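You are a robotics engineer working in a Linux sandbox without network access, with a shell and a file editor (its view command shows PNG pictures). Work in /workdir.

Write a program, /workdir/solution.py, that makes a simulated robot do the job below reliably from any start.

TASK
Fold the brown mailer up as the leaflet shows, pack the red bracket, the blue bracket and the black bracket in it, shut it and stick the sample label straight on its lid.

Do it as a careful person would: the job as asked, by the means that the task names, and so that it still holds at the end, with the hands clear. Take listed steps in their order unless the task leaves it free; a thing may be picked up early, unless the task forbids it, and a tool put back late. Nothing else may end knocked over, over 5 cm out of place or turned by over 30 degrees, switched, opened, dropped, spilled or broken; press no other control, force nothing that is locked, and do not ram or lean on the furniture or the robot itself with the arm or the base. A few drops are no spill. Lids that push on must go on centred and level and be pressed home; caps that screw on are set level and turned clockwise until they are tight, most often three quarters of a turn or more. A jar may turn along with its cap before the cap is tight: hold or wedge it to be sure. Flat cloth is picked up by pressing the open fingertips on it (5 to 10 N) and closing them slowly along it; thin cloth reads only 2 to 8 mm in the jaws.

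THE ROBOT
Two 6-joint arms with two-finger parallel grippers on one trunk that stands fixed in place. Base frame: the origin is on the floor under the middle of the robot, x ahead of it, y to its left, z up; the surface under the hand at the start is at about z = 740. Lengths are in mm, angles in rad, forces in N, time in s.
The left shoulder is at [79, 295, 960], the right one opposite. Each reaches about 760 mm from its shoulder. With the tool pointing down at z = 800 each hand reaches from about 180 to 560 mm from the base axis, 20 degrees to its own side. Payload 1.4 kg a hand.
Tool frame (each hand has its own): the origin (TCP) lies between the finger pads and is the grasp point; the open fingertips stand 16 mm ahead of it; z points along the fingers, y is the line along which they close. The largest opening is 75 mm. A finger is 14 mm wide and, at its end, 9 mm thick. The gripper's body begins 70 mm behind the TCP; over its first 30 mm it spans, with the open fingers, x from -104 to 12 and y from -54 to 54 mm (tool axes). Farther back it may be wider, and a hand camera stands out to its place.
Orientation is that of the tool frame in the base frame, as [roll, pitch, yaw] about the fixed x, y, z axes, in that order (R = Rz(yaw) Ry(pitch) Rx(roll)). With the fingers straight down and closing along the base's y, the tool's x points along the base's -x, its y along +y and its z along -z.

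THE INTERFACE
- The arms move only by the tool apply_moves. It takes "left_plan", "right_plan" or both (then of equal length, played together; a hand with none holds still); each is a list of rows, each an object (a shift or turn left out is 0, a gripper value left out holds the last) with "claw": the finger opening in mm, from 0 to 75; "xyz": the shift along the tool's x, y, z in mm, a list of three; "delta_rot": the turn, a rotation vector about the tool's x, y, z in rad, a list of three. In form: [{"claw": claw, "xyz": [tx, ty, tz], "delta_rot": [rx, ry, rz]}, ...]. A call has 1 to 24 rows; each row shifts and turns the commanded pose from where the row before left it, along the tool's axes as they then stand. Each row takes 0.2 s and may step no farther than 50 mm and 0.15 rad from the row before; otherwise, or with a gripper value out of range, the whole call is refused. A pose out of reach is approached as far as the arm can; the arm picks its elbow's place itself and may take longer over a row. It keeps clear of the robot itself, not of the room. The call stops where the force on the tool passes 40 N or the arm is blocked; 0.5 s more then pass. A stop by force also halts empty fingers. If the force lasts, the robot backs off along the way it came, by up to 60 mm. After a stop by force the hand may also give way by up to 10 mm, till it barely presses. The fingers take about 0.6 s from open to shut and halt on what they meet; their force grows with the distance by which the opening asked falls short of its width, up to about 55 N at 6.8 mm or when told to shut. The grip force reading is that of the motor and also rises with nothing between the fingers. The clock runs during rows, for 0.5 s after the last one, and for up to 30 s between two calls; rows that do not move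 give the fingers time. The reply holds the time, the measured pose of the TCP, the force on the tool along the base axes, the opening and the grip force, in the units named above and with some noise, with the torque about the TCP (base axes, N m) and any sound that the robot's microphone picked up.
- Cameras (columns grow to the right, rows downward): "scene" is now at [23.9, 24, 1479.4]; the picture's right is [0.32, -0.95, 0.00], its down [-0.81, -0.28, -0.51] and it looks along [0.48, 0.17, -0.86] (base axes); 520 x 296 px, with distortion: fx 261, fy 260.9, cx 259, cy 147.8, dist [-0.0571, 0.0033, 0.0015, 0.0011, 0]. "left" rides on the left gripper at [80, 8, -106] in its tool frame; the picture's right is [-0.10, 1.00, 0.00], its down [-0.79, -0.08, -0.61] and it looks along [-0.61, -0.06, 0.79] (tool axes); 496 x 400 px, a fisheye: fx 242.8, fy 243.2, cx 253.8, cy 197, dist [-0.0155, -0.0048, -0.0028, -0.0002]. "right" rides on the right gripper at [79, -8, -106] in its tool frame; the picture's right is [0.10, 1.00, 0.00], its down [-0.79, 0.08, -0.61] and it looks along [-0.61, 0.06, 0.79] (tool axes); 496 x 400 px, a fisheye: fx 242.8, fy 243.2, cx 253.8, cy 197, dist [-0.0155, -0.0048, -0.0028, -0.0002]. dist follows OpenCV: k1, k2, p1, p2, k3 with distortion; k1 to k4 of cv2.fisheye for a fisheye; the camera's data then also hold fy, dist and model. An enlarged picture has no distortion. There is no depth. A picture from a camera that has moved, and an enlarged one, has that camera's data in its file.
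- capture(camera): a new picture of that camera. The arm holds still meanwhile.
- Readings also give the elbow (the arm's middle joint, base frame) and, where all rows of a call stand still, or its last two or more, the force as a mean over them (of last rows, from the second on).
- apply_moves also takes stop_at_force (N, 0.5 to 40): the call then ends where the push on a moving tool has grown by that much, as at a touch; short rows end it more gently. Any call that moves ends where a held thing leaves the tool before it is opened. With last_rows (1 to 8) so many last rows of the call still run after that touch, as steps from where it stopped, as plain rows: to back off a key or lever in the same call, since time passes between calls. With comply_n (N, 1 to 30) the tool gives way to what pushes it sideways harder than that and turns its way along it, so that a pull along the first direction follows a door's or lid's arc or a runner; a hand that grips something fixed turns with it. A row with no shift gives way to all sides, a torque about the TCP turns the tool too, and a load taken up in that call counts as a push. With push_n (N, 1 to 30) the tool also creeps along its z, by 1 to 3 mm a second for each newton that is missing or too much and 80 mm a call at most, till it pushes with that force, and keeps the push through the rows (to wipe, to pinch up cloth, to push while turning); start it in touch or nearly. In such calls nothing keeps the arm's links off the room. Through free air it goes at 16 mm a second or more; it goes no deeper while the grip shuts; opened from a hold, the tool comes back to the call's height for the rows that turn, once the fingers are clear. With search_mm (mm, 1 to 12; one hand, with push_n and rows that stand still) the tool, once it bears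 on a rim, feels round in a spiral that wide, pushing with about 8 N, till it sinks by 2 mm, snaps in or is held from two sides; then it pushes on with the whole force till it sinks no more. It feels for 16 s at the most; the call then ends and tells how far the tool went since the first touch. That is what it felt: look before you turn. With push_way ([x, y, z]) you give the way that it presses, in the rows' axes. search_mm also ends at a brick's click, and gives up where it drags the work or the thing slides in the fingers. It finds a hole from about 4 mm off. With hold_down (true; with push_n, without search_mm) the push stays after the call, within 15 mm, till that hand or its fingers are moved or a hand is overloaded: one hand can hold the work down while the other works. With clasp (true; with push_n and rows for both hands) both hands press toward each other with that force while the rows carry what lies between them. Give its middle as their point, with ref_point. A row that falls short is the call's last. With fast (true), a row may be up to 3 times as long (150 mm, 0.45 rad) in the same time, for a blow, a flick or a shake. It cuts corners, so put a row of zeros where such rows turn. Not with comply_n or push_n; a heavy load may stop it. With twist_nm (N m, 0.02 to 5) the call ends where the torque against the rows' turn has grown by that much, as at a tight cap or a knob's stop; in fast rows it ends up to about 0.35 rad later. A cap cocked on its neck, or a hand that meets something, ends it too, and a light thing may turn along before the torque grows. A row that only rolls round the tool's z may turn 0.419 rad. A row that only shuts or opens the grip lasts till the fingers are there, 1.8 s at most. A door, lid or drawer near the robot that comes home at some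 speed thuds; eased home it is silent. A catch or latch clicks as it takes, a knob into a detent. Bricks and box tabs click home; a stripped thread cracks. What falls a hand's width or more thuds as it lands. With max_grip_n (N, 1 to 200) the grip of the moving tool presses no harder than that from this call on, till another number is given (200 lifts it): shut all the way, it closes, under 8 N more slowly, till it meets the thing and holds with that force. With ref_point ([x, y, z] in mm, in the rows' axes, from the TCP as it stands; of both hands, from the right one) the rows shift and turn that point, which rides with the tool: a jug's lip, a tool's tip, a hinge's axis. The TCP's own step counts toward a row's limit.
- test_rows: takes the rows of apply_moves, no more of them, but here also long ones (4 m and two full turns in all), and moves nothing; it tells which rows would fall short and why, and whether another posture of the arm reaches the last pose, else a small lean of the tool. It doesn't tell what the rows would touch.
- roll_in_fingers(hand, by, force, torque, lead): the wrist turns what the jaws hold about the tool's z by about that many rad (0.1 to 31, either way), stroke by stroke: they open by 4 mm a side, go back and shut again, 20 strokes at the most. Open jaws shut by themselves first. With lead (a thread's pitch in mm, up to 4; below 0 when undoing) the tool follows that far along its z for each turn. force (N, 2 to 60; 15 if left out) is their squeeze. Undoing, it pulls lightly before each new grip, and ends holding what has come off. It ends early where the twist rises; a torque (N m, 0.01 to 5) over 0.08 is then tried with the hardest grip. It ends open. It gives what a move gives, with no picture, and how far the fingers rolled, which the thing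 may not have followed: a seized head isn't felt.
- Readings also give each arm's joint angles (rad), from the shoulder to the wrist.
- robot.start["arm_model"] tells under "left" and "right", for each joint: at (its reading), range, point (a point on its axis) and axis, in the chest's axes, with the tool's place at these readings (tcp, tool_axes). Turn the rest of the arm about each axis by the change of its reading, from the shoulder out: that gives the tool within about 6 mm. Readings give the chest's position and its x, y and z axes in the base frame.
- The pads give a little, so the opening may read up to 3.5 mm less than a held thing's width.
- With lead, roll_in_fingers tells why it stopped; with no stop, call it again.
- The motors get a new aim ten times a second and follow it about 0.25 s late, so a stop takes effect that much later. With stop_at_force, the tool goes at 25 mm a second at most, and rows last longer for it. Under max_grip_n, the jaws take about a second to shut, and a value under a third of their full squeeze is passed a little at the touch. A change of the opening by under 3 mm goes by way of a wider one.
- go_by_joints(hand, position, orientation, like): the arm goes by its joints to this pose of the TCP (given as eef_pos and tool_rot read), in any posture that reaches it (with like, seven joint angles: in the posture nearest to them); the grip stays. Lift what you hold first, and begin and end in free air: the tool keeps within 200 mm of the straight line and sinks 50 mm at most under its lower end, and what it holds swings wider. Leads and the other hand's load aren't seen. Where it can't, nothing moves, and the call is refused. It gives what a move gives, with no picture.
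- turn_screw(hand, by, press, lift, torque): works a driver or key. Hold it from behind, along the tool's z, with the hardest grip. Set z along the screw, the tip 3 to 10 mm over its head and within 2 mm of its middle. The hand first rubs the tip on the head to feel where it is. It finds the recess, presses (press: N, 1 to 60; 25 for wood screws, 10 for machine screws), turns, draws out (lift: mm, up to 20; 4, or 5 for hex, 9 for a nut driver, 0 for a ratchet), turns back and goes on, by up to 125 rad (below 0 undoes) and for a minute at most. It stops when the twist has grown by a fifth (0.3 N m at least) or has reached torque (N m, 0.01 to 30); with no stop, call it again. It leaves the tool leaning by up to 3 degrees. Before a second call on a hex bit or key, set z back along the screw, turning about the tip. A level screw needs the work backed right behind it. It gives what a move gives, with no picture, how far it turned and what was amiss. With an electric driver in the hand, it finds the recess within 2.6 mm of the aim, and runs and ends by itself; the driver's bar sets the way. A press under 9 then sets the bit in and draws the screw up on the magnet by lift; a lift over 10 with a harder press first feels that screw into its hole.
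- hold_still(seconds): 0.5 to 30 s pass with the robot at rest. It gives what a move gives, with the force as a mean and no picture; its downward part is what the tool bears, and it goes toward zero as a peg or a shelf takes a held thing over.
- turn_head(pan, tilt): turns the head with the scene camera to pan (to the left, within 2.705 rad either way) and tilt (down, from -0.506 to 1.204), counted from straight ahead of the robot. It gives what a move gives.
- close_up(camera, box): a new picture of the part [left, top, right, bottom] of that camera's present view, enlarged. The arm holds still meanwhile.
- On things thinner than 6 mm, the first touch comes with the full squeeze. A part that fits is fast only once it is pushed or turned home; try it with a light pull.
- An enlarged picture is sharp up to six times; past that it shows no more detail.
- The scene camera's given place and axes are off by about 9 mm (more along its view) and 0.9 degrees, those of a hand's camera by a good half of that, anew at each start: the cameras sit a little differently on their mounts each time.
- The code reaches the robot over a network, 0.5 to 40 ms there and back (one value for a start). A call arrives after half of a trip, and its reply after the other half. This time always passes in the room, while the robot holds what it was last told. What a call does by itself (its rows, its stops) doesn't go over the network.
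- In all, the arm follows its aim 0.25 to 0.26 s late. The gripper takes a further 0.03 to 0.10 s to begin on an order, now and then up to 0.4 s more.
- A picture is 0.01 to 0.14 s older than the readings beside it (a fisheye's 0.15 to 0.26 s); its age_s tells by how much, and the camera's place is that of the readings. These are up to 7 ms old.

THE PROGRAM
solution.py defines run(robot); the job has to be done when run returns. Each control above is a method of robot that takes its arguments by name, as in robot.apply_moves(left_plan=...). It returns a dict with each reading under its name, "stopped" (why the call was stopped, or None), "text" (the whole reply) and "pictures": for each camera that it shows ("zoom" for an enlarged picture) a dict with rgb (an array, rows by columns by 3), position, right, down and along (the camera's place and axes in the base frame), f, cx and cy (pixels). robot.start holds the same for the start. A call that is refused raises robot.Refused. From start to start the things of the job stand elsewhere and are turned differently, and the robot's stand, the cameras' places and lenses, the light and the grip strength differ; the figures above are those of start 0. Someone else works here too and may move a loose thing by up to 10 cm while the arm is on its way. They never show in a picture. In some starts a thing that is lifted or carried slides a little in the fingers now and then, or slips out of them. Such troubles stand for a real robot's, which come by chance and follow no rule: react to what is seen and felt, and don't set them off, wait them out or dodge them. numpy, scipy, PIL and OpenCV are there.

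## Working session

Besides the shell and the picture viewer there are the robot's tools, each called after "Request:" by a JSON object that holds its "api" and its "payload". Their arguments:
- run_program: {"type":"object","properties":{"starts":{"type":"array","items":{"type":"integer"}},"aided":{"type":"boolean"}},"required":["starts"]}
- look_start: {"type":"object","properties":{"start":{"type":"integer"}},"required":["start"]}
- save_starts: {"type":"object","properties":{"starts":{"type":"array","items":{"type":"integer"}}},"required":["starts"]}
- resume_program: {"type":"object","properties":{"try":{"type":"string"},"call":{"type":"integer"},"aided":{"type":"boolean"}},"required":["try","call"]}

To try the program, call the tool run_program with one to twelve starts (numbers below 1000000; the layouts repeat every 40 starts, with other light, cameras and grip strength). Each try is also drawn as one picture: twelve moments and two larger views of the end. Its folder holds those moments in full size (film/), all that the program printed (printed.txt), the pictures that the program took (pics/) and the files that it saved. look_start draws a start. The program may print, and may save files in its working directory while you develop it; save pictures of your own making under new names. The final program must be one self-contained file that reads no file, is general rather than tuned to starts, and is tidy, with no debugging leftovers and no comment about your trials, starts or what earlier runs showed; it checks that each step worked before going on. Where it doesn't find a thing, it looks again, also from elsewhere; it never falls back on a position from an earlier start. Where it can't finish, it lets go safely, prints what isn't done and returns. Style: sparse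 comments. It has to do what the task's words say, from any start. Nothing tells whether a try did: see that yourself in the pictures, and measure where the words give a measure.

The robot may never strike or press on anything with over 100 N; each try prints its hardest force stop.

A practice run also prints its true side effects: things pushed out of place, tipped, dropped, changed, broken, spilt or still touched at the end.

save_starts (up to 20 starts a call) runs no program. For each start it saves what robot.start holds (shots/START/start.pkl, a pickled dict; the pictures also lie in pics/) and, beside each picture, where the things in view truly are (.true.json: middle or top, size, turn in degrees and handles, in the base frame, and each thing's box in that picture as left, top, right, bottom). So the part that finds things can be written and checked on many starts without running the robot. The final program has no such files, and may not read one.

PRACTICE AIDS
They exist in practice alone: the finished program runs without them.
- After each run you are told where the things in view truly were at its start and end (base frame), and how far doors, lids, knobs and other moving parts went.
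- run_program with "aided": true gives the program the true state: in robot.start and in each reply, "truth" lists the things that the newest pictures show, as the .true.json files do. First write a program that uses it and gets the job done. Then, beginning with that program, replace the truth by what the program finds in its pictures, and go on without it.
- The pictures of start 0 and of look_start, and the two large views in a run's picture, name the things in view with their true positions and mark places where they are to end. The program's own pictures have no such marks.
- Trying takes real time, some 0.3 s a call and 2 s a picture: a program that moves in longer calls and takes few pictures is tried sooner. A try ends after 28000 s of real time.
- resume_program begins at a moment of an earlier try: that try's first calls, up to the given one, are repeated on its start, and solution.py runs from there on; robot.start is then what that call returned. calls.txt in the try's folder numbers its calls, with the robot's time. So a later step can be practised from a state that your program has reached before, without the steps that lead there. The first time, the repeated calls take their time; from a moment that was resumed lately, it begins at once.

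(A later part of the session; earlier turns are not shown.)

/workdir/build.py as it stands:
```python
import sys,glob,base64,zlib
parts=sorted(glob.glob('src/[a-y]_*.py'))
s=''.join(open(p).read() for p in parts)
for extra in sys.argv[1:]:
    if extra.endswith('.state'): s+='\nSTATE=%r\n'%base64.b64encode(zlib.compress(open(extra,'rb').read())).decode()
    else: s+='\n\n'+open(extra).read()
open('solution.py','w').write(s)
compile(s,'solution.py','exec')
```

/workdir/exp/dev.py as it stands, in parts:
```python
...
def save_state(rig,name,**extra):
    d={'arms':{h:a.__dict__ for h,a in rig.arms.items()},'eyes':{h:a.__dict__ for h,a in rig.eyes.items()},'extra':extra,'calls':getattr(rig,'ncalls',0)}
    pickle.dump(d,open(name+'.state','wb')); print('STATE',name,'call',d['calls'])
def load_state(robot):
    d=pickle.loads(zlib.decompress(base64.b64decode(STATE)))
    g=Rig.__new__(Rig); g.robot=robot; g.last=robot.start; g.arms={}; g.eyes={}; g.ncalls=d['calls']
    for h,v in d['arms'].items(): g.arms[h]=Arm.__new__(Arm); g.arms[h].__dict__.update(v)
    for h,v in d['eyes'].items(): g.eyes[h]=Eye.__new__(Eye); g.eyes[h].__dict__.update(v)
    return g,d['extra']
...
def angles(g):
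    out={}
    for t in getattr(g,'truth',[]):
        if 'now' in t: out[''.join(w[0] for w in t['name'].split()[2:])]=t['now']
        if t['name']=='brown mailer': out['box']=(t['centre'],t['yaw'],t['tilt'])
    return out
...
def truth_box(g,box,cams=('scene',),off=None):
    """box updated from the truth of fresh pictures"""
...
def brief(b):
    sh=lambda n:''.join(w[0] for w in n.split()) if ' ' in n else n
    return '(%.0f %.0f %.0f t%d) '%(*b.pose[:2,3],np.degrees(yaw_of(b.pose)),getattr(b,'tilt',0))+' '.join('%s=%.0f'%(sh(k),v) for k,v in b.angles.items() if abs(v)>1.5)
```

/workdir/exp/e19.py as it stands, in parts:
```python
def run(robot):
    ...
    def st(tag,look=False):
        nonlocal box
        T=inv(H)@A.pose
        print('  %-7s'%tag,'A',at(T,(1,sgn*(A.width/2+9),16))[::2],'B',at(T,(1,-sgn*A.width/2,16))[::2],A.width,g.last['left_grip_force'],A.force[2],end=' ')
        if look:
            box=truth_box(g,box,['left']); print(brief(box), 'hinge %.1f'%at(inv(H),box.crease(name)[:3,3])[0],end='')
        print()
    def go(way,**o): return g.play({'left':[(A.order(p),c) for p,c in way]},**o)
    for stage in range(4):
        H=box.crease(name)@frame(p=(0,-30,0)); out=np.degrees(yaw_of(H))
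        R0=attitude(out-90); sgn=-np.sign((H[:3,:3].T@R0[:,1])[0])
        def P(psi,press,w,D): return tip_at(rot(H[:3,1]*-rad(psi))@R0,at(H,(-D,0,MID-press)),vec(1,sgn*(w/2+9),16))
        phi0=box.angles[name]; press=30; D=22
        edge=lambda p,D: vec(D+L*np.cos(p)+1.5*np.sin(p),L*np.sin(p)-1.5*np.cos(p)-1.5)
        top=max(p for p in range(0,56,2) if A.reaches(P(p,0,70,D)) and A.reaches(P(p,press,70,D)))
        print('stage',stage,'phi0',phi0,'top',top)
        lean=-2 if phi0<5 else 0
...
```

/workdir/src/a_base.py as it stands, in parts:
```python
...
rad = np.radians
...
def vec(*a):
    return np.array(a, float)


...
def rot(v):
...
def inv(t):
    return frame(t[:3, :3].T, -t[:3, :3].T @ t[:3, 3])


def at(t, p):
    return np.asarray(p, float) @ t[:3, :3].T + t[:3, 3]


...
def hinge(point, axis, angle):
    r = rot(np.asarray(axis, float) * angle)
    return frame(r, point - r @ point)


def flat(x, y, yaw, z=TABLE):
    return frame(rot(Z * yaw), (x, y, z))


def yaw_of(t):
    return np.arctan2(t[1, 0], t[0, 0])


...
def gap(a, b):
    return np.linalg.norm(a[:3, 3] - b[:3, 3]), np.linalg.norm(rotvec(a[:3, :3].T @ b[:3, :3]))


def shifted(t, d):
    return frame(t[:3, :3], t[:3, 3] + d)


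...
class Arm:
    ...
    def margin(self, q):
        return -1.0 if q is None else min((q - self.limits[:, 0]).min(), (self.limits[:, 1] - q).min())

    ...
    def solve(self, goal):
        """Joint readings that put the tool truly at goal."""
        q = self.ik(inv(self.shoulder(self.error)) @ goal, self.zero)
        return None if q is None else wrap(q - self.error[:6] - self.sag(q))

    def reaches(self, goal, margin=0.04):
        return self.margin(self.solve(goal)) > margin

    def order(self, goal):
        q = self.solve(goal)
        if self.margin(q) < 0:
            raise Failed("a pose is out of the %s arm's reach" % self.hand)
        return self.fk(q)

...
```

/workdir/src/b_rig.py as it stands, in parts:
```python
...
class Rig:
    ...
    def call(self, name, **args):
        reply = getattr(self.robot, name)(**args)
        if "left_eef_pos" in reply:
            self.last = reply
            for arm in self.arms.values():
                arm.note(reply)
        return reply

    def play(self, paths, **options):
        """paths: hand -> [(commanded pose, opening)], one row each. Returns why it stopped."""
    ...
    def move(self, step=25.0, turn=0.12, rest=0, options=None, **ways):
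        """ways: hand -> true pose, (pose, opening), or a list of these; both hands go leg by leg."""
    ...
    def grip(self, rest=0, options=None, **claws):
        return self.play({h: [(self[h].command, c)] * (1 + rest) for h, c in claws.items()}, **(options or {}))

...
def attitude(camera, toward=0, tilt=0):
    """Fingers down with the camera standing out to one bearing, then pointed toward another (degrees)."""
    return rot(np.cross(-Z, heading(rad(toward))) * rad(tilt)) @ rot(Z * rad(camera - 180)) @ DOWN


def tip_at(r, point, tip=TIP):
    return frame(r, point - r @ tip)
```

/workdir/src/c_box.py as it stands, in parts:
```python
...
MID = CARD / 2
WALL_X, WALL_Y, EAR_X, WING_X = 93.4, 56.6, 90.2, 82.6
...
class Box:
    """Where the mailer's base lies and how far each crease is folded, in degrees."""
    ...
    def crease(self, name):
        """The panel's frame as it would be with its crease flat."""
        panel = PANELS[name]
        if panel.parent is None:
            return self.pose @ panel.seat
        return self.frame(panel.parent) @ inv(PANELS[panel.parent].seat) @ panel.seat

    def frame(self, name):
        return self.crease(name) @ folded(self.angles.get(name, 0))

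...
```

Request:
{"api": "resume_program", "payload": {"try": "008_start6", "call": 60, "aided": true}}

```text
start 6: the program ran to its end; ended at 167 s after 60 calls; force stops 0; side effects: none; picture: runs/038_start6/film.png
truly, at the start (base frame, mm): brown mailer middle [451.0, 53.0, 741.0], turned -86.0 degrees; red bracket middle [473.0, -246.0, 758.0], turned -1.0 degrees; brown mailer inside top [455.0, 53.0, 743.0], turned -86.0 degrees; blue bracket middle [364.0, -201.0, 758.0], turned 106.0 degrees; black bracket middle [401.0, -269.0, 758.0], turned -48.0 degrees; sample label middle [614.0, -165.0, 815.0], turned -74.0 degrees; brown mailer front wall middle [367.0, 46.0, 741.0], turned to 0.0 degrees (shut 90.0, open 0.0); brown mailer right front ear middle [376.0, -68.0, 741.0], turned to -0.0 degrees (shut 90.0, open 0.0); brown mailer right inner wall middle [466.0, -134.0, 741.0], turned to 0.0 degrees (shut 90.0, open 0.0); brown mailer left front ear middle [359.0, 161.0, 741.0], turned to -0.0 degrees (shut 90.0, open 0.0); pallet bracket middle [420.0, -373.0, 762.0], turned -93.0 degrees; brown mailer right wall top middle [463.0, -102.0, 741.0], turned to 0.0 degrees (shut 90.0, open 0.0); brown mailer right outer wall middle [461.0, -70.0, 741.0], turned to -0.0 degrees (shut 90.0, open 0.0); pallet bracket middle [420.0, -427.0, 762.0], turned -90.0 degrees; brown mailer left outer wall middle [442.0, 175.0, 741.0], turned to -0.0 degrees (shut 90.0, open 0.0); pallet bracket middle [520.0, -373.0, 762.0], turned -88.0 degrees
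truly, at the end (base frame, mm): brown mailer middle [411.0, 50.0, 742.0], turned -85.0 degrees; red bracket middle [473.0, -246.0, 758.0], turned -1.0 degrees; brown mailer inside top [415.0, 50.0, 743.0], turned -85.0 degrees; blue bracket middle [364.0, -201.0, 758.0], turned 106.0 degrees; black bracket middle [401.0, -269.0, 758.0], turned -48.0 degrees; sample label middle [614.0, -165.0, 815.0], turned -74.0 degrees; brown mailer front wall middle [326.0, 42.0, 742.0], turned to 0.8 degrees (shut 90.0, open 0.0); brown mailer left front ear middle [316.0, 156.0, 742.0], turned to 0.0 degrees (shut 90.0, open 0.0); brown mailer left outer wall middle [400.0, 172.0, 742.0], turned to 0.0 degrees (shut 90.0, open 0.0); brown mailer left wall top middle [396.0, 204.0, 742.0], turned to -0.0 degrees (shut 90.0, open 0.0); brown mailer right front ear middle [338.0, -73.0, 742.0], turned to 0.0 degrees (shut 90.0, open 0.0); brown mailer back wall middle [496.0, 58.0, 742.0], turned to 0.0 degrees (shut 90.0, open 0.0); brown mailer right outer wall middle [423.0, -72.0, 742.0], turned to 0.1 degrees (shut 90.0, open 0.0); brown mailer left inner wall middle [393.0, 236.0, 742.0], turned to -0.0 degrees (shut 90.0, open 0.0); brown mailer left back ear middle [484.0, 172.0, 742.0], turned to 0.0 degrees (shut 90.0, open 0.0); brown mailer right wall top middle [426.0, -104.0, 742.0], turned to -0.0 degrees (shut 90.0, open 0.0)
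truly, parts that move: brown mailer front wall turns from 90 (shut) to 0 (open) degrees: 0 at the start, 0 to 10 on the way, 0.8 at the end; brown mailer right front ear turns from 90 (shut) to 0 (open) degrees: -0 at the start, -0 to -0 on the way, 0 at the end; brown mailer right inner wall turns from 90 (shut) to 0 (open) degrees: 0 at the start, 0 to 0 on the way, 0 at the end; brown mailer left front ear turns from 90 (shut) to 0 (open) degrees: -0 at the start, -0 to -0 on the way, 0 at the end; brown mailer right wall top turns from 90 (shut) to 0 (open) degrees: 0 at the start, 0 to 0 on the way, -0 at the end; brown mailer right outer wall turns from 90 (shut) to 0 (open) degrees: -0 at the start, -0 to 0.2 on the way, 0.1 at the end; brown mailer left outer wall turns from 90 (shut) to 0 (open) degrees: -0 at the start, -0 to 0.2 on the way, 0 at the end; brown mailer left inner wall turns from 90 (shut) to 0 (open) degrees: 0 at the start, 0 to 0 on the way, -0 at the end
stage 0 phi0 0.0 top 26
  down    A [-20.25   0.08] B [63.89 -3.05] 75.2 0.0 17.7 
  shut    A [-5.24 -0.1 ] B [56.82 -2.41] 53.1 4.2 16.0 (453 53 -86 t0)  hinge 0.2
  roll 8  A [-5.35 -0.74] B [56.03  7.2 ] 52.9 3.7 13.7 (453 53 -86 t0) front=10 hinge 0.2
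  roll 16 A [-3.69 -1.06] B [42.   11.53] 38.4 0.1 11.9 (452 53 -86 t0)  hinge 1.2
  roll 26 A [ 9.62 -0.21] B [18.67  4.04] 1.0 0.0 5.8 (447 52 -86 t0)  hinge 6.2
  held    A [ 8.86 -0.19] B [17.9   4.07] 1.0 0.1 7.9 (447 52 -86 t0)  hinge 6.2
  free    A [-17.36  48.6 ] B [64.09 68.29] 74.8 0.1 -0.8 (450 53 -86 t0)  hinge 3.2
STATE a0 call 75
stage 1 phi0 0.2 top 28
  down    A [-19.51   0.18] B [64.14 -2.76] 74.7 0.0 17.0 
  shut    A [-10.03   0.2 ] B [58.51 -2.48] 59.6 6.7 16.9 (449 53 -86 t0)  hinge 1.0
  roll 8  A [-10.53  -0.63] B [57.18  7.48] 59.2 4.9 13.5 (449 53 -86 t0) front=10 hinge 1.0
  roll 16 A [-6.65 -1.41] B [42.12 11.67] 41.5 0.0 11.9 (447 52 -86 t0)  hinge 3.1
  roll 28 A [3.51 0.52] B [18.87  8.25] 8.2 0.0 8.0 (441 52 -85 t0)  hinge 9.0
  held    A [8.27 0.08] B [16.29  4.16] 0.0 0.1 7.9 (439 52 -85 t0)  hinge 11.0
  free    A [-17.3   48.37] B [63.21 69.36] 74.2 0.1 -0.4 (440 52 -85 t0)  hinge 10.0
STATE a1 call 90
stage 2 phi0 0.2 top 28
  down    A [-19.64  -0.14] B [63.51 -2.91] 74.2 0.0 17.1 
  shut    A [-16.6    0.27] B [59.25 -2.48] 66.9 6.2 17.8 (438 52 -85 t0)  hinge 2.0
  roll 8  A [-16.58  -0.9 ] B [58.16  7.35] 66.2 4.1 13.9 (438 52 -85 t0) front=10 hinge 2.0
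  roll 16 A [-13.73  -0.5 ] B [41.98 13.71] 48.5 0.0 11.6 (436 52 -85 t0)  hinge 4.0
  roll 28 A [-5.83  0.21] B [22.76 14.36] 22.9 0.1 10.6 (432 51 -85 t0)  hinge 8.1
  held    A [5.17 0.21] B [13.4   4.32] 0.2 24.1 6.9 (425 51 -85 t0)  hinge 15.0
  free    A [-18.61  48.68] B [62.52 69.69] 74.8 0.0 -1.7 (427 52 -85 t0)  hinge 12.9
STATE a2 call 105
stage 3 phi0 0.3 top 30
  down    A [-20.27   0.36] B [63.58 -2.64] 74.9 0.0 16.8 
  shut    A [-16.11  -0.23] B [60.24 -3.  ] 67.4 5.1 17.0 (424 52 -85 t0)  hinge 3.0
  roll 8  A [-16.51  -1.13] B [59.3   7.51] 67.3 2.9 14.7 (424 52 -85 t0) front=10 hinge 3.0
  roll 16 A [-10.56  -1.42] B [41.82 12.1 ] 45.1 0.0 13.8 (422 51 -85 t0)  hinge 5.1
  roll 30 A [-2.98 -0.48] B [21.89 13.02] 19.3 0.0 11.5 (418 50 -85 t0)  hinge 9.1
  held    A [3.48 0.02] B [11.49  4.34] 0.1 37.0 7.6 (412 50 -84 t0)  hinge 15.1
  free    A [-18.6   48.82] B [62.29 71.43] 75.0 0.0 0.6 (413 51 -85 t0)  hinge 14.0
STATE a3 call 120
```

```bash
cd /workdir && cat > exp/e20.py <<'EOF'
def run(robot):
    g,e=load_state(robot); box=Box(e['box']); A=g['left']
    name='front'; L=57.7
    def st(tag,look=False):
        nonlocal box
        T=inv(H)@A.pose
        print('  %-7s'%tag,'A',at(T,(1,sgn*(A.width/2+9),16))[::2],'B',at(T,(1,-sgn*A.width/2,16))[::2],A.width,g.last['left_grip_force'],(H[:3,:3].T@A.force)[::2],end=' ')
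        if look:
            box=truth_box(g,box,['left']); print(brief(box), 'hinge %.1f'%at(inv(H),box.crease(name)[:3,3])[0],end='')
        print()
    def go(way,**o): return g.play({'left':[(A.order(p),c) for p,c in way]},**o)
    for stage in range(2):
        H=box.crease(name)@frame(p=(0,-30,0)); out=np.degrees(yaw_of(H))
        R0=attitude(out-90); sgn=-np.sign((H[:3,:3].T@R0[:,1])[0])
        def P(psi,press,w,D): return tip_at(rot(H[:3,1]*-rad(psi))@R0,at(H,(-D,0,MID-press)),vec(1,sgn*(w/2+9),16))
        phi0=box.angles[name]; press=52; D=22
        edge=lambda p,D: vec(D+L*np.cos(p)+1.5*np.sin(p),L*np.sin(p)-1.5*np.cos(p)-1.5)
        top=max(p for p in range(0,56,2) if A.reaches(P(p,0,70,D)) and A.reaches(P(p,press,70,D)))
        print('stage',stage,'phi0',phi0,'top',top)
        lean=-2 if phi0<5 else 0
        e0=edge(rad(phi0),D); w0=e0[0]-9; s=max(e0[1],0); wo=min(75,w0+8)
        g.move(left=[(P(lean,-60,wo,D),wo),P(lean,-10,wo,D)]); g.move(step=5,left=P(lean,press,wo,D),rest=1); st('down')
        claw=w0-5; g.grip(left=claw,rest=1); st('shut',True)
        last=lean
        for psi1 in range(6,top+1,4):
            if g.last['left_grip_force']<10 : claw=min(claw,A.width-4); g.grip(left=claw); st('step')
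            way=[(P(psi,press+psi/3,A.width+4,D),claw) for psi in np.linspace(last,psi1,3)[1:]]; last=psi1
            go(way+way[-1:]); st('roll %d'%psi1,True)
            if box.angles[name]<psi1-3: break
        g.call('hold_still',seconds=6); st('held',True)
        psi=psi1
        go([(P(psi,p,A.width+4,D),claw) for p in (40,20)])
        g.grip(left=75,rest=1); g.move(left=[P(psi,-15,75,D),P(psi/2,-50,75,D)]); st('free',True)
        save_state(g,'a%d'%stage,box=box.pose,angles=box.angles)
EOF
python3 build.py exp/dev.py runs/008_start6/cal.state exp/e20.py
```

```text
(no output)
```

Request:
{"api": "resume_program", "payload": {"try": "008_start6", "call": 60, "aided": true}}

```text
start 6: the program crashed; ended at 99 s after 31 calls; force stops 1, the hardest at 40 N; side effects: none; picture: runs/039_start6/film.png
truly, at the start (base frame, mm): brown mailer middle [451.0, 53.0, 741.0], turned -86.0 degrees; red bracket middle [473.0, -246.0, 758.0], turned -1.0 degrees; brown mailer inside top [455.0, 53.0, 743.0], turned -86.0 degrees; blue bracket middle [364.0, -201.0, 758.0], turned 106.0 degrees; black bracket middle [401.0, -269.0, 758.0], turned -48.0 degrees; sample label middle [614.0, -165.0, 815.0], turned -74.0 degrees; brown mailer front wall middle [367.0, 46.0, 741.0], turned to 0.0 degrees (shut 90.0, open 0.0); brown mailer right front ear middle [376.0, -68.0, 741.0], turned to -0.0 degrees (shut 90.0, open 0.0); brown mailer right inner wall middle [466.0, -134.0, 741.0], turned to 0.0 degrees (shut 90.0, open 0.0); brown mailer left front ear middle [359.0, 161.0, 741.0], turned to -0.0 degrees (shut 90.0, open 0.0); pallet bracket middle [420.0, -373.0, 762.0], turned -93.0 degrees; brown mailer right wall top middle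 [463.0, -102.0, 741.0], turned to 0.0 degrees (shut 90.0, open 0.0); brown mailer right outer wall middle [461.0, -70.0, 741.0], turned to -0.0 degrees (shut 90.0, open 0.0); pallet bracket middle [420.0, -427.0, 762.0], turned -90.0 degrees; brown mailer left outer wall middle [442.0, 175.0, 741.0], turned to -0.0 degrees (shut 90.0, open 0.0); pallet bracket middle [520.0, -373.0, 762.0], turned -88.0 degrees
truly, at the end (base frame, mm): brown mailer middle [455.0, 52.0, 742.0], turned -85.0 degrees; red bracket middle [473.0, -246.0, 758.0], turned -1.0 degrees; brown mailer inside top [459.0, 52.0, 743.0], turned -85.0 degrees; blue bracket middle [364.0, -201.0, 758.0], turned 106.0 degrees; black bracket middle [401.0, -269.0, 758.0], turned -48.0 degrees; sample label middle [614.0, -165.0, 815.0], turned -74.0 degrees; brown mailer front wall middle [371.0, 45.0, 749.0], turned to 15.2 degrees (shut 90.0, open 0.0); brown mailer left front ear middle [363.0, 160.0, 749.0], turned to 0.0 degrees (shut 90.0, open 0.0); brown mailer left outer wall middle [445.0, 174.0, 742.0], turned to 0.6 degrees (shut 90.0, open 0.0); brown mailer right front ear middle [381.0, -69.0, 749.0], turned to 0.0 degrees (shut 90.0, open 0.0); brown mailer left wall top middle [442.0, 206.0, 742.0], turned to 0.0 degrees (shut 90.0, open 0.0); brown mailer back wall middle [540.0, 59.0, 742.0], turned to 0.0 degrees (shut 90.0, open 0.0); brown mailer right outer wall middle [464.0, -70.0, 742.0], turned to 0.2 degrees (shut 90.0, open 0.0); brown mailer left inner wall middle [440.0, 238.0, 743.0], turned to -0.0 degrees (shut 90.0, open 0.0); brown mailer left back ear middle [530.0, 173.0, 742.0], turned to 0.0 degrees (shut 90.0, open 0.0); brown mailer right wall top middle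 [467.0, -102.0, 742.0], turned to -0.0 degrees (shut 90.0, open 0.0)
truly, parts that move: brown mailer front wall turns from 90 (shut) to 0 (open) degrees: 0 at the start, 0 to 33 on the way, 15.2 at the end; brown mailer right front ear turns from 90 (shut) to 0 (open) degrees: -0 at the start, -0 to -0 on the way, 0 at the end; brown mailer right inner wall turns from 90 (shut) to 0 (open) degrees: 0 at the start, 0 to 0 on the way, 0 at the end; brown mailer left front ear turns from 90 (shut) to 0 (open) degrees: -0 at the start, -0 to -0 on the way, 0 at the end; brown mailer right wall top turns from 90 (shut) to 0 (open) degrees: 0 at the start, 0 to 0 on the way, -0 at the end; brown mailer right outer wall turns from 90 (shut) to 0 (open) degrees: -0 at the start, -0 to 0.2 on the way, 0.2 at the end; brown mailer left outer wall turns from 90 (shut) to 0 (open) degrees: -0 at the start, -0 to 0.6 on the way, 0.6 at the end; brown mailer left inner wall turns from 90 (shut) to 0 (open) degrees: 0 at the start, 0 to 0 on the way, -0 at the end
4.71] 63.0 17.4 [ 5.33 21.6 ] 
  roll 10 A [-16.65  -1.82] B [54.18  9.89] 62.8 16.0 [ 6.07 21.  ] (454 53 -86 t0) front=13 hinge -0.8
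  roll 14 A [-16.78  -2.09] B [52.85 14.55] 62.6 13.4 [ 5.48 19.8 ] (455 53 -86 t0) front=18 hinge -1.8
  roll 18 A [-16.61  -2.17] B [51.09 19.18] 62.0 11.3 [ 3.84 19.4 ] (455 53 -86 t0) front=23 hinge -1.8
  roll 22 A [-16.79  -2.63] B [48.75 24.12] 61.8 8.6 [ 9.99 17.7 ] (455 53 -86 t0) front=28 hinge -1.8
  step    A [-14.15  -1.68] B [48.92 24.28] 59.2 10.4 [ 1.62 17.5 ] 
  roll 26 A [-14.64  -2.01] B [46.32 28.57] 59.2 8.1 [ 1.97 17.4 ] (455 53 -86 t0) front=33 hinge -1.8
  held    A [-13.84  -2.71] B [46.77 27.89] 58.9 6.7 [ 1.31 17.1 ] (455 53 -86 t0) front=33 hinge -1.8
  free    A [-22.29  49.2 ] B [59.23 68.63] 74.8 0.1 [-6.17 -1.4 ] (455 54 -86 t0) front=15 hinge -1.9
STATE a0 call 85
stage 1 phi0 14.7 top 26
  down    A [-23.08  -0.97] B [60.19 -3.04] 74.3 0.0 [ 9.37 23.9 ] 
  [88] stopped in row 1 (left hand): the force on the tool passed its limit at 40 N (the readings are from after the stop); the commanded pose is now the measured one ['stopped in row 1 (left hand): the force on the tool passed its limit at 40 N (the readings are from after the stop); the commanded pose is now the measured one']
  shut    A [-19.63   4.78] B [57.94  2.6 ] 68.6 0.0 [-2.19  0.9 ] (457 53 -85 t0) front=15 hinge -1.9
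  step    A [-18.55   3.12] B [55.01  0.87] 64.6 0.0 [-0.07  1.6 ] 
Traceback (most recent call last):
  File "solution.py", line 805, in run
    go(way+way[-1:]); st('roll %d'%psi1,True)
    ~~^^^^^^^^^^^^^^
  File "solution.py", line 788, in go
    def go(way,**o): return g.play({'left':[(A.order(p),c) for p,c in way]},**o)
                            ~~~~~~^^^^^^^^^^^^^^^^^^^^^^^^^^^^^^^^^^^^^^^^^^^^^^
  File "solution.py", line 283, in play
    reply = self.call("apply_moves", **plans, **options)
  File "solution.py", line 735, in _counted
    r=_call(self,name,**a)
  File "solution.py", line 261, in call
    reply = getattr(self.robot, name)(**args)
Refused: row 1 steps farther than a row can; nothing moved
```

```bash
cd /workdir
python3 - <<'EOF'
s=open('exp/e20.py').read()
s=s.replace("box=Box(e['box'])","box=Box(e['box'],e.get('angles'))").replace("range(2):","range(4):").replace("press=52","press=40").replace("lean=-2 if phi0<5 else 0","lean=-1 if phi0<5 else 3")
s=s.replace("        claw=w0-5;","""        if phi0>22:
            for w in (w0-6,w0-14,w0-24):
                go([(P(lean,press*.8,w+2,D),w)]*2); st('clamp',True)
                if g.last['left_grip_force']>8: break
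            else:
                for w in (28,18,10): go([(P(0,press*.5,w,D-3),w)]*2)
                go([(P(0,0,3,12),0)]*3); st('clamped',True)
                save_state(g,'clamped',box=box.pose,angles=box.angles); return
            w0=A.width+4
        claw=w0-5;""").replace("<10 :","<8 :").replace("for p in (40,20)","for p in (20,)")
open('exp/e21.py','w').write(s)
EOF
python3 build.py exp/dev.py runs/039_start6/a0.state exp/e21.py
```

```text
(no output)
```

Request:
{"api": "resume_program", "payload": {"try": "039_start6", "call": 85, "aided": true}}

```text
start 6: the program ran to its end; ended at 197 s after 101 calls; force stops 0; side effects: none; picture: runs/040_start6/film.png
truly, at the start (base frame, mm): brown mailer middle [451.0, 53.0, 741.0], turned -86.0 degrees; red bracket middle [473.0, -246.0, 758.0], turned -1.0 degrees; brown mailer inside top [455.0, 53.0, 743.0], turned -86.0 degrees; blue bracket middle [364.0, -201.0, 758.0], turned 106.0 degrees; black bracket middle [401.0, -269.0, 758.0], turned -48.0 degrees; sample label middle [614.0, -165.0, 815.0], turned -74.0 degrees; brown mailer front wall middle [367.0, 46.0, 741.0], turned to 0.0 degrees (shut 90.0, open 0.0); brown mailer right front ear middle [376.0, -68.0, 741.0], turned to -0.0 degrees (shut 90.0, open 0.0); brown mailer right inner wall middle [466.0, -134.0, 741.0], turned to 0.0 degrees (shut 90.0, open 0.0); brown mailer left front ear middle [359.0, 161.0, 741.0], turned to -0.0 degrees (shut 90.0, open 0.0); pallet bracket middle [420.0, -373.0, 762.0], turned -93.0 degrees; brown mailer right wall top middle [463.0, -102.0, 741.0], turned to 0.0 degrees (shut 90.0, open 0.0); brown mailer right outer wall middle [461.0, -70.0, 741.0], turned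 to -0.0 degrees (shut 90.0, open 0.0); pallet bracket middle [420.0, -427.0, 762.0], turned -90.0 degrees; brown mailer left outer wall middle [442.0, 175.0, 741.0], turned to -0.0 degrees (shut 90.0, open 0.0); pallet bracket middle [520.0, -373.0, 762.0], turned -88.0 degrees
truly, at the end (base frame, mm): brown mailer middle [481.0, 56.0, 742.0], turned -85.0 degrees; red bracket middle [473.0, -246.0, 758.0], turned -1.0 degrees; brown mailer inside top [485.0, 57.0, 743.0], turned -85.0 degrees; blue bracket middle [364.0, -201.0, 758.0], turned 106.0 degrees; black bracket middle [401.0, -269.0, 758.0], turned -48.0 degrees; sample label middle [614.0, -165.0, 815.0], turned -74.0 degrees; brown mailer front wall middle [399.0, 49.0, 753.0], turned to 22.7 degrees (shut 90.0, open 0.0); brown mailer left front ear middle [390.0, 164.0, 752.0], turned to -0.0 degrees (shut 90.0, open 0.0); brown mailer left outer wall middle [471.0, 178.0, 742.0], turned to 0.5 degrees (shut 90.0, open 0.0); brown mailer right front ear middle [409.0, -65.0, 752.0], turned to -0.0 degrees (shut 90.0, open 0.0); brown mailer left wall top middle [468.0, 211.0, 742.0], turned to -0.0 degrees (shut 90.0, open 0.0); brown mailer back wall middle [567.0, 64.0, 742.0], turned to -0.0 degrees (shut 90.0, open 0.0); brown mailer right outer wall middle [492.0, -66.0, 742.0], turned to 0.3 degrees (shut 90.0, open 0.0); brown mailer left inner wall middle [465.0, 242.0, 742.0], turned to -0.0 degrees (shut 90.0, open 0.0); brown mailer left back ear middle [555.0, 178.0, 742.0], turned to 0.2 degrees (shut 90.0, open 0.0); brown mailer right wall top middle [495.0, -98.0, 742.0], turned to -0.1 degrees (shut 90.0, open 0.0)
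truly, parts that move: brown mailer front wall turns from 90 (shut) to 0 (open) degrees: 0 at the start, 0 to 45.4 on the way, 22.7 at the end; brown mailer right front ear turns from 90 (shut) to 0 (open) degrees: -0 at the start, -0 to -0 on the way, -0 at the end; brown mailer right inner wall turns from 90 (shut) to 0 (open) degrees: 0 at the start, 0 to 0 on the way, 0 at the end; brown mailer left front ear turns from 90 (shut) to 0 (open) degrees: -0 at the start, -0 to -0 on the way, -0 at the end; brown mailer right wall top turns from 90 (shut) to 0 (open) degrees: 0 at the start, -0.1 to 0 on the way, -0.1 at the end; brown mailer right outer wall turns from 90 (shut) to 0 (open) degrees: -0 at the start, -0 to 0.6 on the way, 0.3 at the end; brown mailer left outer wall turns from 90 (shut) to 0 (open) degrees: -0 at the start, -0 to 0.6 on the way, 0.5 at the end; brown mailer left inner wall turns from 90 (shut) to 0 (open) degrees: 0 at the start, 0 to 0 on the way, -0 at the end
A [-22.74  -0.55] B [60.31  2.37] 74.1 0.0 [ 5.7 15.4] 
  shut    A [-18.73  -1.1 ] B [53.83  1.25] 63.6 2.8 [ 3.74 14.6 ] (474 55 -85 t0) front=19 hinge -1.9
  step    A [-17.53  -0.61] B [51.94  1.44] 60.5 3.6 [ 2.92 14.8 ] 
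  roll 6  A [-18.04  -1.24] B [50.89  4.83] 60.2 2.2 [ 5.55 15.4 ] (475 55 -85 t0) front=23 hinge -2.9
  step    A [-15.89  -1.03] B [50.8   5.42] 58.0 9.9 [ 4.73 14.2 ] 
  roll 10 A [-16.03  -0.95] B [49.61 10.27] 57.6 7.7 [ 5.12 16.3 ] (475 55 -85 t0) front=28 hinge -2.9
  step    A [-13.77  -0.87] B [49.47 10.15] 55.2 8.6 [ 3.84 14.5 ] 
  roll 14 A [-14.21  -1.18] B [47.87 14.81] 55.1 7.0 [ 4.32 14.6 ] (475 55 -85 t0) front=33 hinge -2.9
  step    A [-11.29  -1.34] B [48.63 14.56] 53.0 8.9 [ 3.47 13.4 ] 
  roll 18 A [-10.97  -1.6 ] B [47.4  18.07] 52.6 7.8 [ 3.39 16.1 ] (475 55 -85 t0) front=37 hinge -2.9
  step    A [-9.53 -0.25] B [45.79 19.05] 49.6 6.3 [ 5.57 13.9 ] 
  roll 22 A [-9.36 -0.75] B [44.45 22.45] 49.6 7.1 [ 4.85 14.1 ] (476 55 -85 t0) front=42 hinge -3.9
  held    A [-9.36 -0.75] B [44.45 22.45] 49.6 6.8 [ 4.1 14.2] (476 55 -85 t0) front=42 hinge -3.9
  free    A [-21.3   49.04] B [60.96 65.57] 74.9 0.0 [-5.8  0. ] (478 56 -85 t0) front=21 hinge -6.0
STATE a2 call 161
stage 3 phi0 20.7 top 22
  down    A [-22.84  -0.65] B [60.19  2.76] 74.1 0.1 [ 4.89 15.7 ] 
  shut    A [-19.38  -0.48] B [52.29  1.41] 62.7 4.2 [ 4.12 13.9 ] (480 56 -85 t0) front=21 hinge -2.0
  step    A [-17.34  -0.32] B [51.33  1.84] 59.7 4.2 [ 3.95 14.6 ] 
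  roll 6  A [-17.59  -0.93] B [50.6  5.5] 59.5 2.3 [ 5.84 15.6 ] (481 56 -85 t0) front=25 hinge -3.0
  step    A [-14.74  -1.4 ] B [50.82  5.2 ] 56.9 8.2 [ 5.13 13.1 ] 
  roll 10 A [-15.33  -1.15] B [49.46 10.35] 56.8 6.1 [ 5.06 13.9 ] (481 56 -85 t0) front=31 hinge -3.0
  step    A [-12.85  -1.02] B [49.4  10.44] 54.3 8.5 [ 4.21 14.2 ] 
  roll 14 A [-13.12  -1.33] B [47.77 14.83] 54.0 7.0 [ 5.07 14.4 ] (481 56 -85 t0) front=36 hinge -3.0
  step    A [-10.7   -0.34] B [47.17 15.08] 50.9 3.9 [ 2.39 13.9 ] 
  roll 18 A [-10.93  -0.95] B [45.58 18.88] 50.9 4.3 [11.6 14.9] (482 56 -85 t0) front=40 hinge -4.0
  step    A [-10.     0.03] B [44.89 19.37] 49.2 13.0 [ 3.35 14.6 ] 
  roll 22 A [-9.65 -0.46] B [43.4  22.71] 48.9 12.5 [ 4.42 13.4 ] (482 56 -85 t0) front=45 hinge -4.0
  held    A [-9.65 -0.46] B [43.4  22.71] 48.9 11.9 [ 4.17 12.9 ] (482 56 -85 t0) front=45 hinge -4.0
  free    A [-22.23  47.78] B [60.19 64.49] 75.1 0.1 [-12.21  -1.1 ] (483 57 -85 t0) front=23 hinge -5.1
STATE a3 call 186
```

```bash
cd /workdir && cat $(ls -d runs/* | tail -1)/printed.txt | cut -c1-150
```

```text
stage 0 phi0 14.7 top 26
  down    A [-23.93  -0.86] B [59.51  2.04] 74.5 0.1 [ 5.93 17.3 ] 
  shut    A [-21.98  -0.6 ] B [52.19  1.52] 65.2 4.4 [ 3.68 16.5 ] (459 54 -85 t0) front=15 hinge -4.0
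  step    A [-19.45  -0.6 ] B [51.73  1.02] 62.2 5.3 [ 3.3 14.6] 
  roll 6  A [-20.37  -0.65] B [50.3   5.05] 61.9 4.1 [ 5.58 15.  ] (460 54 -85 t0) front=19 hinge -5.0
  step    A [-18.56  -0.37] B [50.    5.35] 59.8 10.4 [ 4.11 15.2 ] 
  roll 10 A [-18.19  -1.11] B [49.56  9.67] 59.6 7.9 [ 4.69 15.4 ] (460 54 -85 t0) front=24 hinge -5.0
  step    A [-16.3   -1.09] B [49.4   9.82] 57.6 10.0 [ 4.79 15.3 ] 
  roll 14 A [-15.91  -1.5 ] B [48.41 14.14] 57.2 8.7 [ 5.99 15.3 ] (460 54 -85 t0) front=29 hinge -5.0
  roll 18 A [-15.76  -1.86] B [46.71 18.81] 56.8 6.4 [ 5.2 14.4] (460 54 -85 t0) front=35 hinge -5.0
  step    A [-13.81  -0.54] B [46.18 19.32] 54.2 8.0 [ 1.89 13.2 ] 
  roll 22 A [-13.72  -1.74] B [44.23 22.7 ] 53.9 6.5 [ 0.71 14.3 ] (460 54 -85 t0) front=39 hinge -5.0
  step    A [-10.09  -1.19] B [43.7  22.02] 49.6 0.0 [-0.82 14.9 ] 
  roll 26 A [-10.7   -1.69] B [40.91 25.39] 49.3 0.2 [ 3.  13.8] (461 54 -85 t0) front=17 hinge -6.0
  held    A [-10.08  -1.5 ] B [41.45 25.73] 49.3 0.0 [ 3.27 13.7 ] (461 54 -85 t0) front=17 hinge -6.0
  free    A [-22.16  50.06] B [59.11 69.23] 74.5 0.1 [-7.59 -0.3 ] (464 55 -85 t0) front=17 hinge -9.1
STATE a0 call 112
stage 1 phi0 16.6 top 24
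  down    A [-24.44  -0.56] B [58.91  2.17] 74.4 0.0 [ 5.63 15.1 ] 
  shut    A [-19.79  -0.82] B [52.89  1.16] 63.7 2.0 [ 4.24 14.6 ] (467 55 -85 t0) front=17 hinge -3.0
  step    A [-18.44  -0.18] B [52.13  1.88] 61.6 10.6 [ 4.15 16.  ] 
  roll 6  A [-18.62  -1.22] B [51.29  5.11] 61.2 8.2 [ 4.89 15.2 ] (467 55 -85 t0) front=21 hinge -3.0
  roll 10 A [-18.05  -1.58] B [50.81  9.78] 60.8 5.6 [ 5.46 14.  ] (467 55 -85 t0) front=26 hinge -3.0
  step    A [-15.89  -1.1 ] B [50.35 10.2 ] 58.2 8.7 [ 4.46 14.4 ] 
  roll 14 A [-15.91  -1.95] B [49.12 14.16] 58.0 6.6 [ 4.19 15.3 ] (467 55 -85 t0) front=31 hinge -3.0
  step    A [-13.74  -1.5 ] B [48.18 14.28] 54.9 4.3 [ 3.92 14.2 ] 
  roll 18 A [-13.92  -1.66] B [46.3  18.47] 54.5 3.4 [ 4.03 14.6 ] (468 55 -85 t0) front=35 hinge -4.0
  step    A [-12.11  -1.18] B [45.86 18.75] 52.3 8.3 [ 4.54 13.7 ] 
  roll 22 A [-11.37  -1.36] B [44.69 22.66] 52.0 6.7 [ 4.51 14.3 ] (468 55 -85 t0) front=39 hinge -4.0
  held    A [-11.16  -1.74] B [44.79 22.29] 51.9 6.2 [ 3.23 13.9 ] (468 55 -85 t0) front=39 hinge -4.0
  free    A [-21.6  48.6] B [60.16 65.04] 74.4 0.1 [-9.34 -1.  ] (472 56 -85 t0) front=18 hinge -8.1
STATE a1 call 136
stage 2 phi0 18.5 top 24
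  down    A [-22.74  -0.55] B [60.31  2.37] 74.1 0.0 [ 5.7 15.4] 
  shut    A [-18.73  -1.1 ] B [53.83  1.25] 63.6 2.8 [ 3.74 14.6 ] (474 55 -85 t0) front=19 hinge -1.9
  step    A [-17.53  -0.61] B [51.94  1.44] 60.5 3.6 [ 2.92 14.8 ] 
  roll 6  A [-18.04  -1.24] B [50.89  4.83] 60.2 2.2 [ 5.55 15.4 ] (475 55 -85 t0) front=23 hinge -2.9
  step    A [-15.89  -1.03] B [50.8   5.42] 58.0 9.9 [ 4.73 14.2 ] 
  roll 10 A [-16.03  -0.95] B [49.61 10.27] 57.6 7.7 [ 5.12 16.3 ] (475 55 -85 t0) front=28 hinge -2.9
  step    A [-13.77  -0.87] B [49.47 10.15] 55.2 8.6 [ 3.84 14.5 ] 
  roll 14 A [-14.21  -1.18] B [47.87 14.81] 55.1 7.0 [ 4.32 14.6 ] (475 55 -85 t0) front=33 hinge -2.9
  step    A [-11.29  -1.34] B [48.63 14.56] 53.0 8.9 [ 3.47 13.4 ] 
  roll 18 A [-10.97  -1.6 ] B [47.4  18.07] 52.6 7.8 [ 3.39 16.1 ] (475 55 -85 t0) front=37 hinge -2.9
  step    A [-9.53 -0.25] B [45.79 19.05] 49.6 6.3 [ 5.57 13.9 ] 
  roll 22 A [-9.36 -0.75] B [44.45 22.45] 49.6 7.1 [ 4.85 14.1 ] (476 55 -85 t0) front=42 hinge -3.9
  held    A [-9.36 -0.75] B [44.45 22.45] 49.6 6.8 [ 4.1 14.2] (476 55 -85 t0) front=42 hinge -3.9
  free    A [-21.3   49.04] B [60.96 65.57] 74.9 0.0 [-5.8  0. ] (478 56 -85 t0) front=21 hinge -6.0
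STATE a2 call 161
stage 3 phi0 20.7 top 22
  down    A [-22.84  -0.65] B [60.19  2.76] 74.1 0.1 [ 4.89 15.7 ] 
  shut    A [-19.38  -0.48] B [52.29  1.41] 62.7 4.2 [ 4.12 13.9 ] (480 56 -85 t0) front=21 hinge -2.0
  step    A [-17.34  -0.32] B [51.33  1.84] 59.7 4.2 [ 3.95 14.6 ] 
  roll 6  A [-17.59  -0.93] B [50.6  5.5] 59.5 2.3 [ 5.84 15.6 ] (481 56 -85 t0) front=25 hinge -3.0
  step    A [-14.74  -1.4 ] B [50.82  5.2 ] 56.9 8.2 [ 5.13 13.1 ] 
  roll 10 A [-15.33  -1.15] B [49.46 10.35] 56.8 6.1 [ 5.06 13.9 ] (481 56 -85 t0) front=31 hinge -3.0
  step    A [-12.85  -1.02] B [49.4  10.44] 54.3 8.5 [ 4.21 14.2 ] 
  roll 14 A [-13.12  -1.33] B [47.77 14.83] 54.0 7.0 [ 5.07 14.4 ] (481 56 -85 t0) front=36 hinge -3.0
  step    A [-10.7   -0.34] B [47.17 15.08] 50.9 3.9 [ 2.39 13.9 ] 
  roll 18 A [-10.93  -0.95] B [45.58 18.88] 50.9 4.3 [11.6 14.9] (482 56 -85 t0) front=40 hinge -4.0
  step    A [-10.     0.03] B [44.89 19.37] 49.2 13.0 [ 3.35 14.6 ] 
  roll 22 A [-9.65 -0.46] B [43.4  22.71] 48.9 12.5 [ 4.42 13.4 ] (482 56 -85 t0) front=45 hinge -4.0
  held    A [-9.65 -0.46] B [43.4  22.71] 48.9 11.9 [ 4.17 12.9 ] (482 56 -85 t0) front=45 hinge -4.0
  free    A [-22.23  47.78] B [60.19 64.49] 75.1 0.1 [-12.21  -1.1 ] (483 57 -85 t0) front=23 hinge -5.1
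STATE a3 call 186
```

```bash
cd /workdir
cat > exp/e22.py <<'EOF'
def run(robot):
    g,e=load_state(robot); box=Box(e['box'],e.get('angles')); A=g['left']
    name='front'; L=57.7
    def st(tag,cams=('left',)):
        nonlocal box
        box=truth_box(g,box,cams); print('  %-7s'%tag,A.width,g.last['left_grip_force'],A.force,gap(A.pose,A.aim)[0].round(1),brief(box))
    st('start')
    H=box.crease(name)@frame(p=(0,-25,0)); out=np.degrees(yaw_of(H))
    R0=attitude(out-90); sgn=-np.sign((H[:3,:3].T@R0[:,1])[0])
    RR=lambda t: rot(H[:3,1]*rad(t))@R0
    def P(t,x,z,w): return tip_at(RR(t),at(H,(x,0,z-MID)),vec(1,-sgn*w/2,16))
    t=35; w=26; phi=rad(box.angles[name]); ex,ez=L*np.cos(phi),L*np.sin(phi)
    z=9*np.sin(rad(t))+1; x=ex-(ez-z)*np.tan(rad(t))
    g.move(left=[(P(10,x+25,70,w),w),P(t,x+25,50,w),P(t,x+18,z+8,w)]); g.move(step=4,left=[P(t,x+12,z,w),P(t,x,z,w)],rest=1); st('under')
    def G(phi,depth,press=0):
        return shifted(tip_at(RR(90-phi),at(H,(L-depth)*vec(np.cos(rad(phi)),0,np.sin(rad(phi))))),-press*Z)
    g.move(step=4,left=(G(90-t,16),0),rest=2); st('shut')
    g.move(step=4,turn=0.08,left=[G(p,16,2) for p in (65,75,90)],rest=1); st('90')
    g.grip(left=12,rest=1); g.move(step=5,left=G(90,30)); g.grip(left=0,rest=1); st('regrip')
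    hold=inv(box.pose)@A.pose
    target=flat(420,120,rad(-24))
    g.move(step=12,turn=0.08,left=target@hold,rest=1); st('carried',('left','scene'))
    save_state(g,'carried',box=box.pose,angles=box.angles,hold=hold)
    print(hold)
EOF
python3 build.py exp/dev.py runs/040_start6/a3.state exp/e22.py
```

```text
(no output)
```

Request:
{"api": "resume_program", "payload": {"try": "040_start6", "call": 186, "aided": true}}

```text
start 6: the program ran to its end; ended at 213 s after 15 calls; force stops 0; side effects: sample box front is still touched; picture: runs/041_start6/film.png
truly, at the start (base frame, mm): brown mailer middle [451.0, 53.0, 741.0], turned -86.0 degrees; red bracket middle [473.0, -246.0, 758.0], turned -1.0 degrees; brown mailer inside top [455.0, 53.0, 743.0], turned -86.0 degrees; blue bracket middle [364.0, -201.0, 758.0], turned 106.0 degrees; black bracket middle [401.0, -269.0, 758.0], turned -48.0 degrees; sample label middle [614.0, -165.0, 815.0], turned -74.0 degrees; brown mailer front wall middle [367.0, 46.0, 741.0], turned to 0.0 degrees (shut 90.0, open 0.0); brown mailer right front ear middle [376.0, -68.0, 741.0], turned to -0.0 degrees (shut 90.0, open 0.0); brown mailer right inner wall middle [466.0, -134.0, 741.0], turned to 0.0 degrees (shut 90.0, open 0.0); brown mailer left front ear middle [359.0, 161.0, 741.0], turned to -0.0 degrees (shut 90.0, open 0.0); pallet bracket middle [420.0, -373.0, 762.0], turned -93.0 degrees; brown mailer right wall top middle [463.0, -102.0, 741.0], turned to 0.0 degrees (shut 90.0, open 0.0); brown mailer right outer wall middle [461.0, -70.0, 741.0], turned to -0.0 degrees (shut 90.0, open 0.0); pallet bracket middle [420.0, -427.0, 762.0], turned -90.0 degrees; brown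 mailer left outer wall middle [442.0, 175.0, 741.0], turned to -0.0 degrees (shut 90.0, open 0.0); pallet bracket middle [520.0, -373.0, 762.0], turned -88.0 degrees
truly, at the end (base frame, mm): brown mailer middle [421.0, 106.0, 742.0], turned -25.0 degrees; red bracket middle [473.0, -246.0, 758.0], turned -1.0 degrees; brown mailer inside top [423.0, 110.0, 743.0], turned -25.0 degrees; blue bracket middle [364.0, -201.0, 758.0], turned 106.0 degrees; black bracket middle [401.0, -269.0, 758.0], turned -48.0 degrees; sample label middle [614.0, -165.0, 815.0], turned -74.0 degrees; brown mailer front wall middle [396.0, 53.0, 770.0], turned to 86.5 degrees (shut 90.0, open 0.0); brown mailer left front ear middle [293.0, 102.0, 769.0], turned to -0.0 degrees (shut 90.0, open 0.0); brown mailer left outer wall middle [310.0, 158.0, 742.0], turned to 0.3 degrees (shut 90.0, open 0.0); brown mailer right front ear middle [500.0, 4.0, 769.0], turned to -0.0 degrees (shut 90.0, open 0.0); brown mailer left wall top middle [281.0, 172.0, 742.0], turned to -0.0 degrees (shut 90.0, open 0.0); brown mailer back wall middle [458.0, 184.0, 742.0], turned to 0.0 degrees (shut 90.0, open 0.0); brown mailer right outer wall middle [532.0, 54.0, 742.0], turned to 0.1 degrees (shut 90.0, open 0.0); brown mailer left back ear middle [353.0, 231.0, 742.0], turned to 0.6 degrees (shut 90.0, open 0.0); brown mailer left inner wall middle [252.0, 186.0, 742.0], turned to -0.0 degrees (shut 90.0, open 0.0); brown mailer right wall top middle [561.0, 40.0, 742.0], turned to 0.0 degrees (shut 90.0, open 0.0)
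truly, parts that move: brown mailer front wall turns from 90 (shut) to 0 (open) degrees: 0 at the start, 0 to 86.5 on the way, 86.5 at the end; brown mailer right front ear turns from 90 (shut) to 0 (open) degrees: -0 at the start, -0 to -0 on the way, -0 at the end; brown mailer right inner wall turns from 90 (shut) to 0 (open) degrees: 0 at the start, 0 to 0 on the way, 0 at the end; brown mailer left front ear turns from 90 (shut) to 0 (open) degrees: -0 at the start, -0 to -0 on the way, -0 at the end; brown mailer right wall top turns from 90 (shut) to 0 (open) degrees: 0 at the start, -0.1 to 0 on the way, 0 at the end; brown mailer right outer wall turns from 90 (shut) to 0 (open) degrees: -0 at the start, -0 to 0.3 on the way, 0.1 at the end; brown mailer left outer wall turns from 90 (shut) to 0 (open) degrees: -0 at the start, -0 to 0.8 on the way, 0.3 at the end; brown mailer left wall top turns from 90 (shut) to 0 (open) degrees: 0 at the start, 0 to 0 on the way, -0 at the end
  start   75.1 0.0 [12.9 -6.7 -1.1] 3.4 (483 56 -86 t0) front=21
  under   26.0 0.1 [-0.8  1.7  1.1] 1.8 (483 56 -86 t0) front=21
  shut    3.2 11.0 [-0.2 -0.2 -1.2] 2.4 (487 57 -86 t2) front=47 back=2
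  90      3.4 10.1 [-2.2  1.   0.8] 4.9 (488 57 -86 t2) front=83 back=2
  regrip  4.7 11.1 [-1.9  0.9  3.9] 16.7 (503 56 -86 t0) front=78
  carried 2.1 54.2 [ 2.5 -3.   0.6] 6.7 (423 107 -25 t0) front=86
STATE carried call 201
[[ -1.    -0.     0.01 -22.71]
 [ -0.     1.     0.04 -67.5 ]
 [ -0.01   0.04  -1.    59.03]
 [  0.     0.     0.     1.  ]]
```

```bash
cd /workdir
cat > exp/e23.py <<'EOF'
def run(robot):
    g,e=load_state(robot); box=Box(e['box'],e.get('angles')); A=g['left']
    def st(tag,cams=('scene',)):
        nonlocal box
        box=truth_box(g,box,cams); print('  %-7s'%tag,A.width,g.last['left_grip_force'],A.force,gap(A.pose,A.aim)[0].round(1),brief(box))
    # box from the hand
    T=A.pose; yaw=yaw_of(T)+np.pi
    B=flat(*T[:2,3],yaw)@frame(p=(22.7,WALL_Y,0)); print(B[:2,3],np.degrees(yaw),T[2,3])
    hold=inv(Box(B,{'front':90}).frame('front'))@frame(attitude(np.degrees(yaw)+180),T[:3,3])
    print(hold)
    def pose(beta,f,press):
        Bb=hinge(at(B,(0,WALL_Y,MID)),B[:3,0],-rad(beta))@B
        return shifted(Box(Bb,{'front':f}).frame('front')@hold,-press*Z)
    def way(b0,b1,step=8):
        return [pose(b,max(90-b,0),np.interp(b,[0,50,75,180],[0,0,6,6])) for b in np.linspace(b0,b1,int(abs(b1-b0)/step)+2)[1:]]
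    print([round(A.margin(A.solve(pose(b,max(90-b,0),0))),2) for b in range(0,171,10)])
    last=0
    for b in (45,70,90,120,150):
        g.move(step=12,left=way(last,b),rest=1); last=b; st(b)
    save_state(g,'turned',box=B,hold=hold)
    g.call('hold_still',seconds=8)
    for b in (90,0):
        g.move(step=20,left=way(last,b),rest=1); last=b; st(b)
    save_state(g,'back',box=B,hold=hold,angles=box.angles)
EOF
python3 build.py exp/dev.py runs/041_start6/carried.state exp/e23.py
```

```text
(no output)
```

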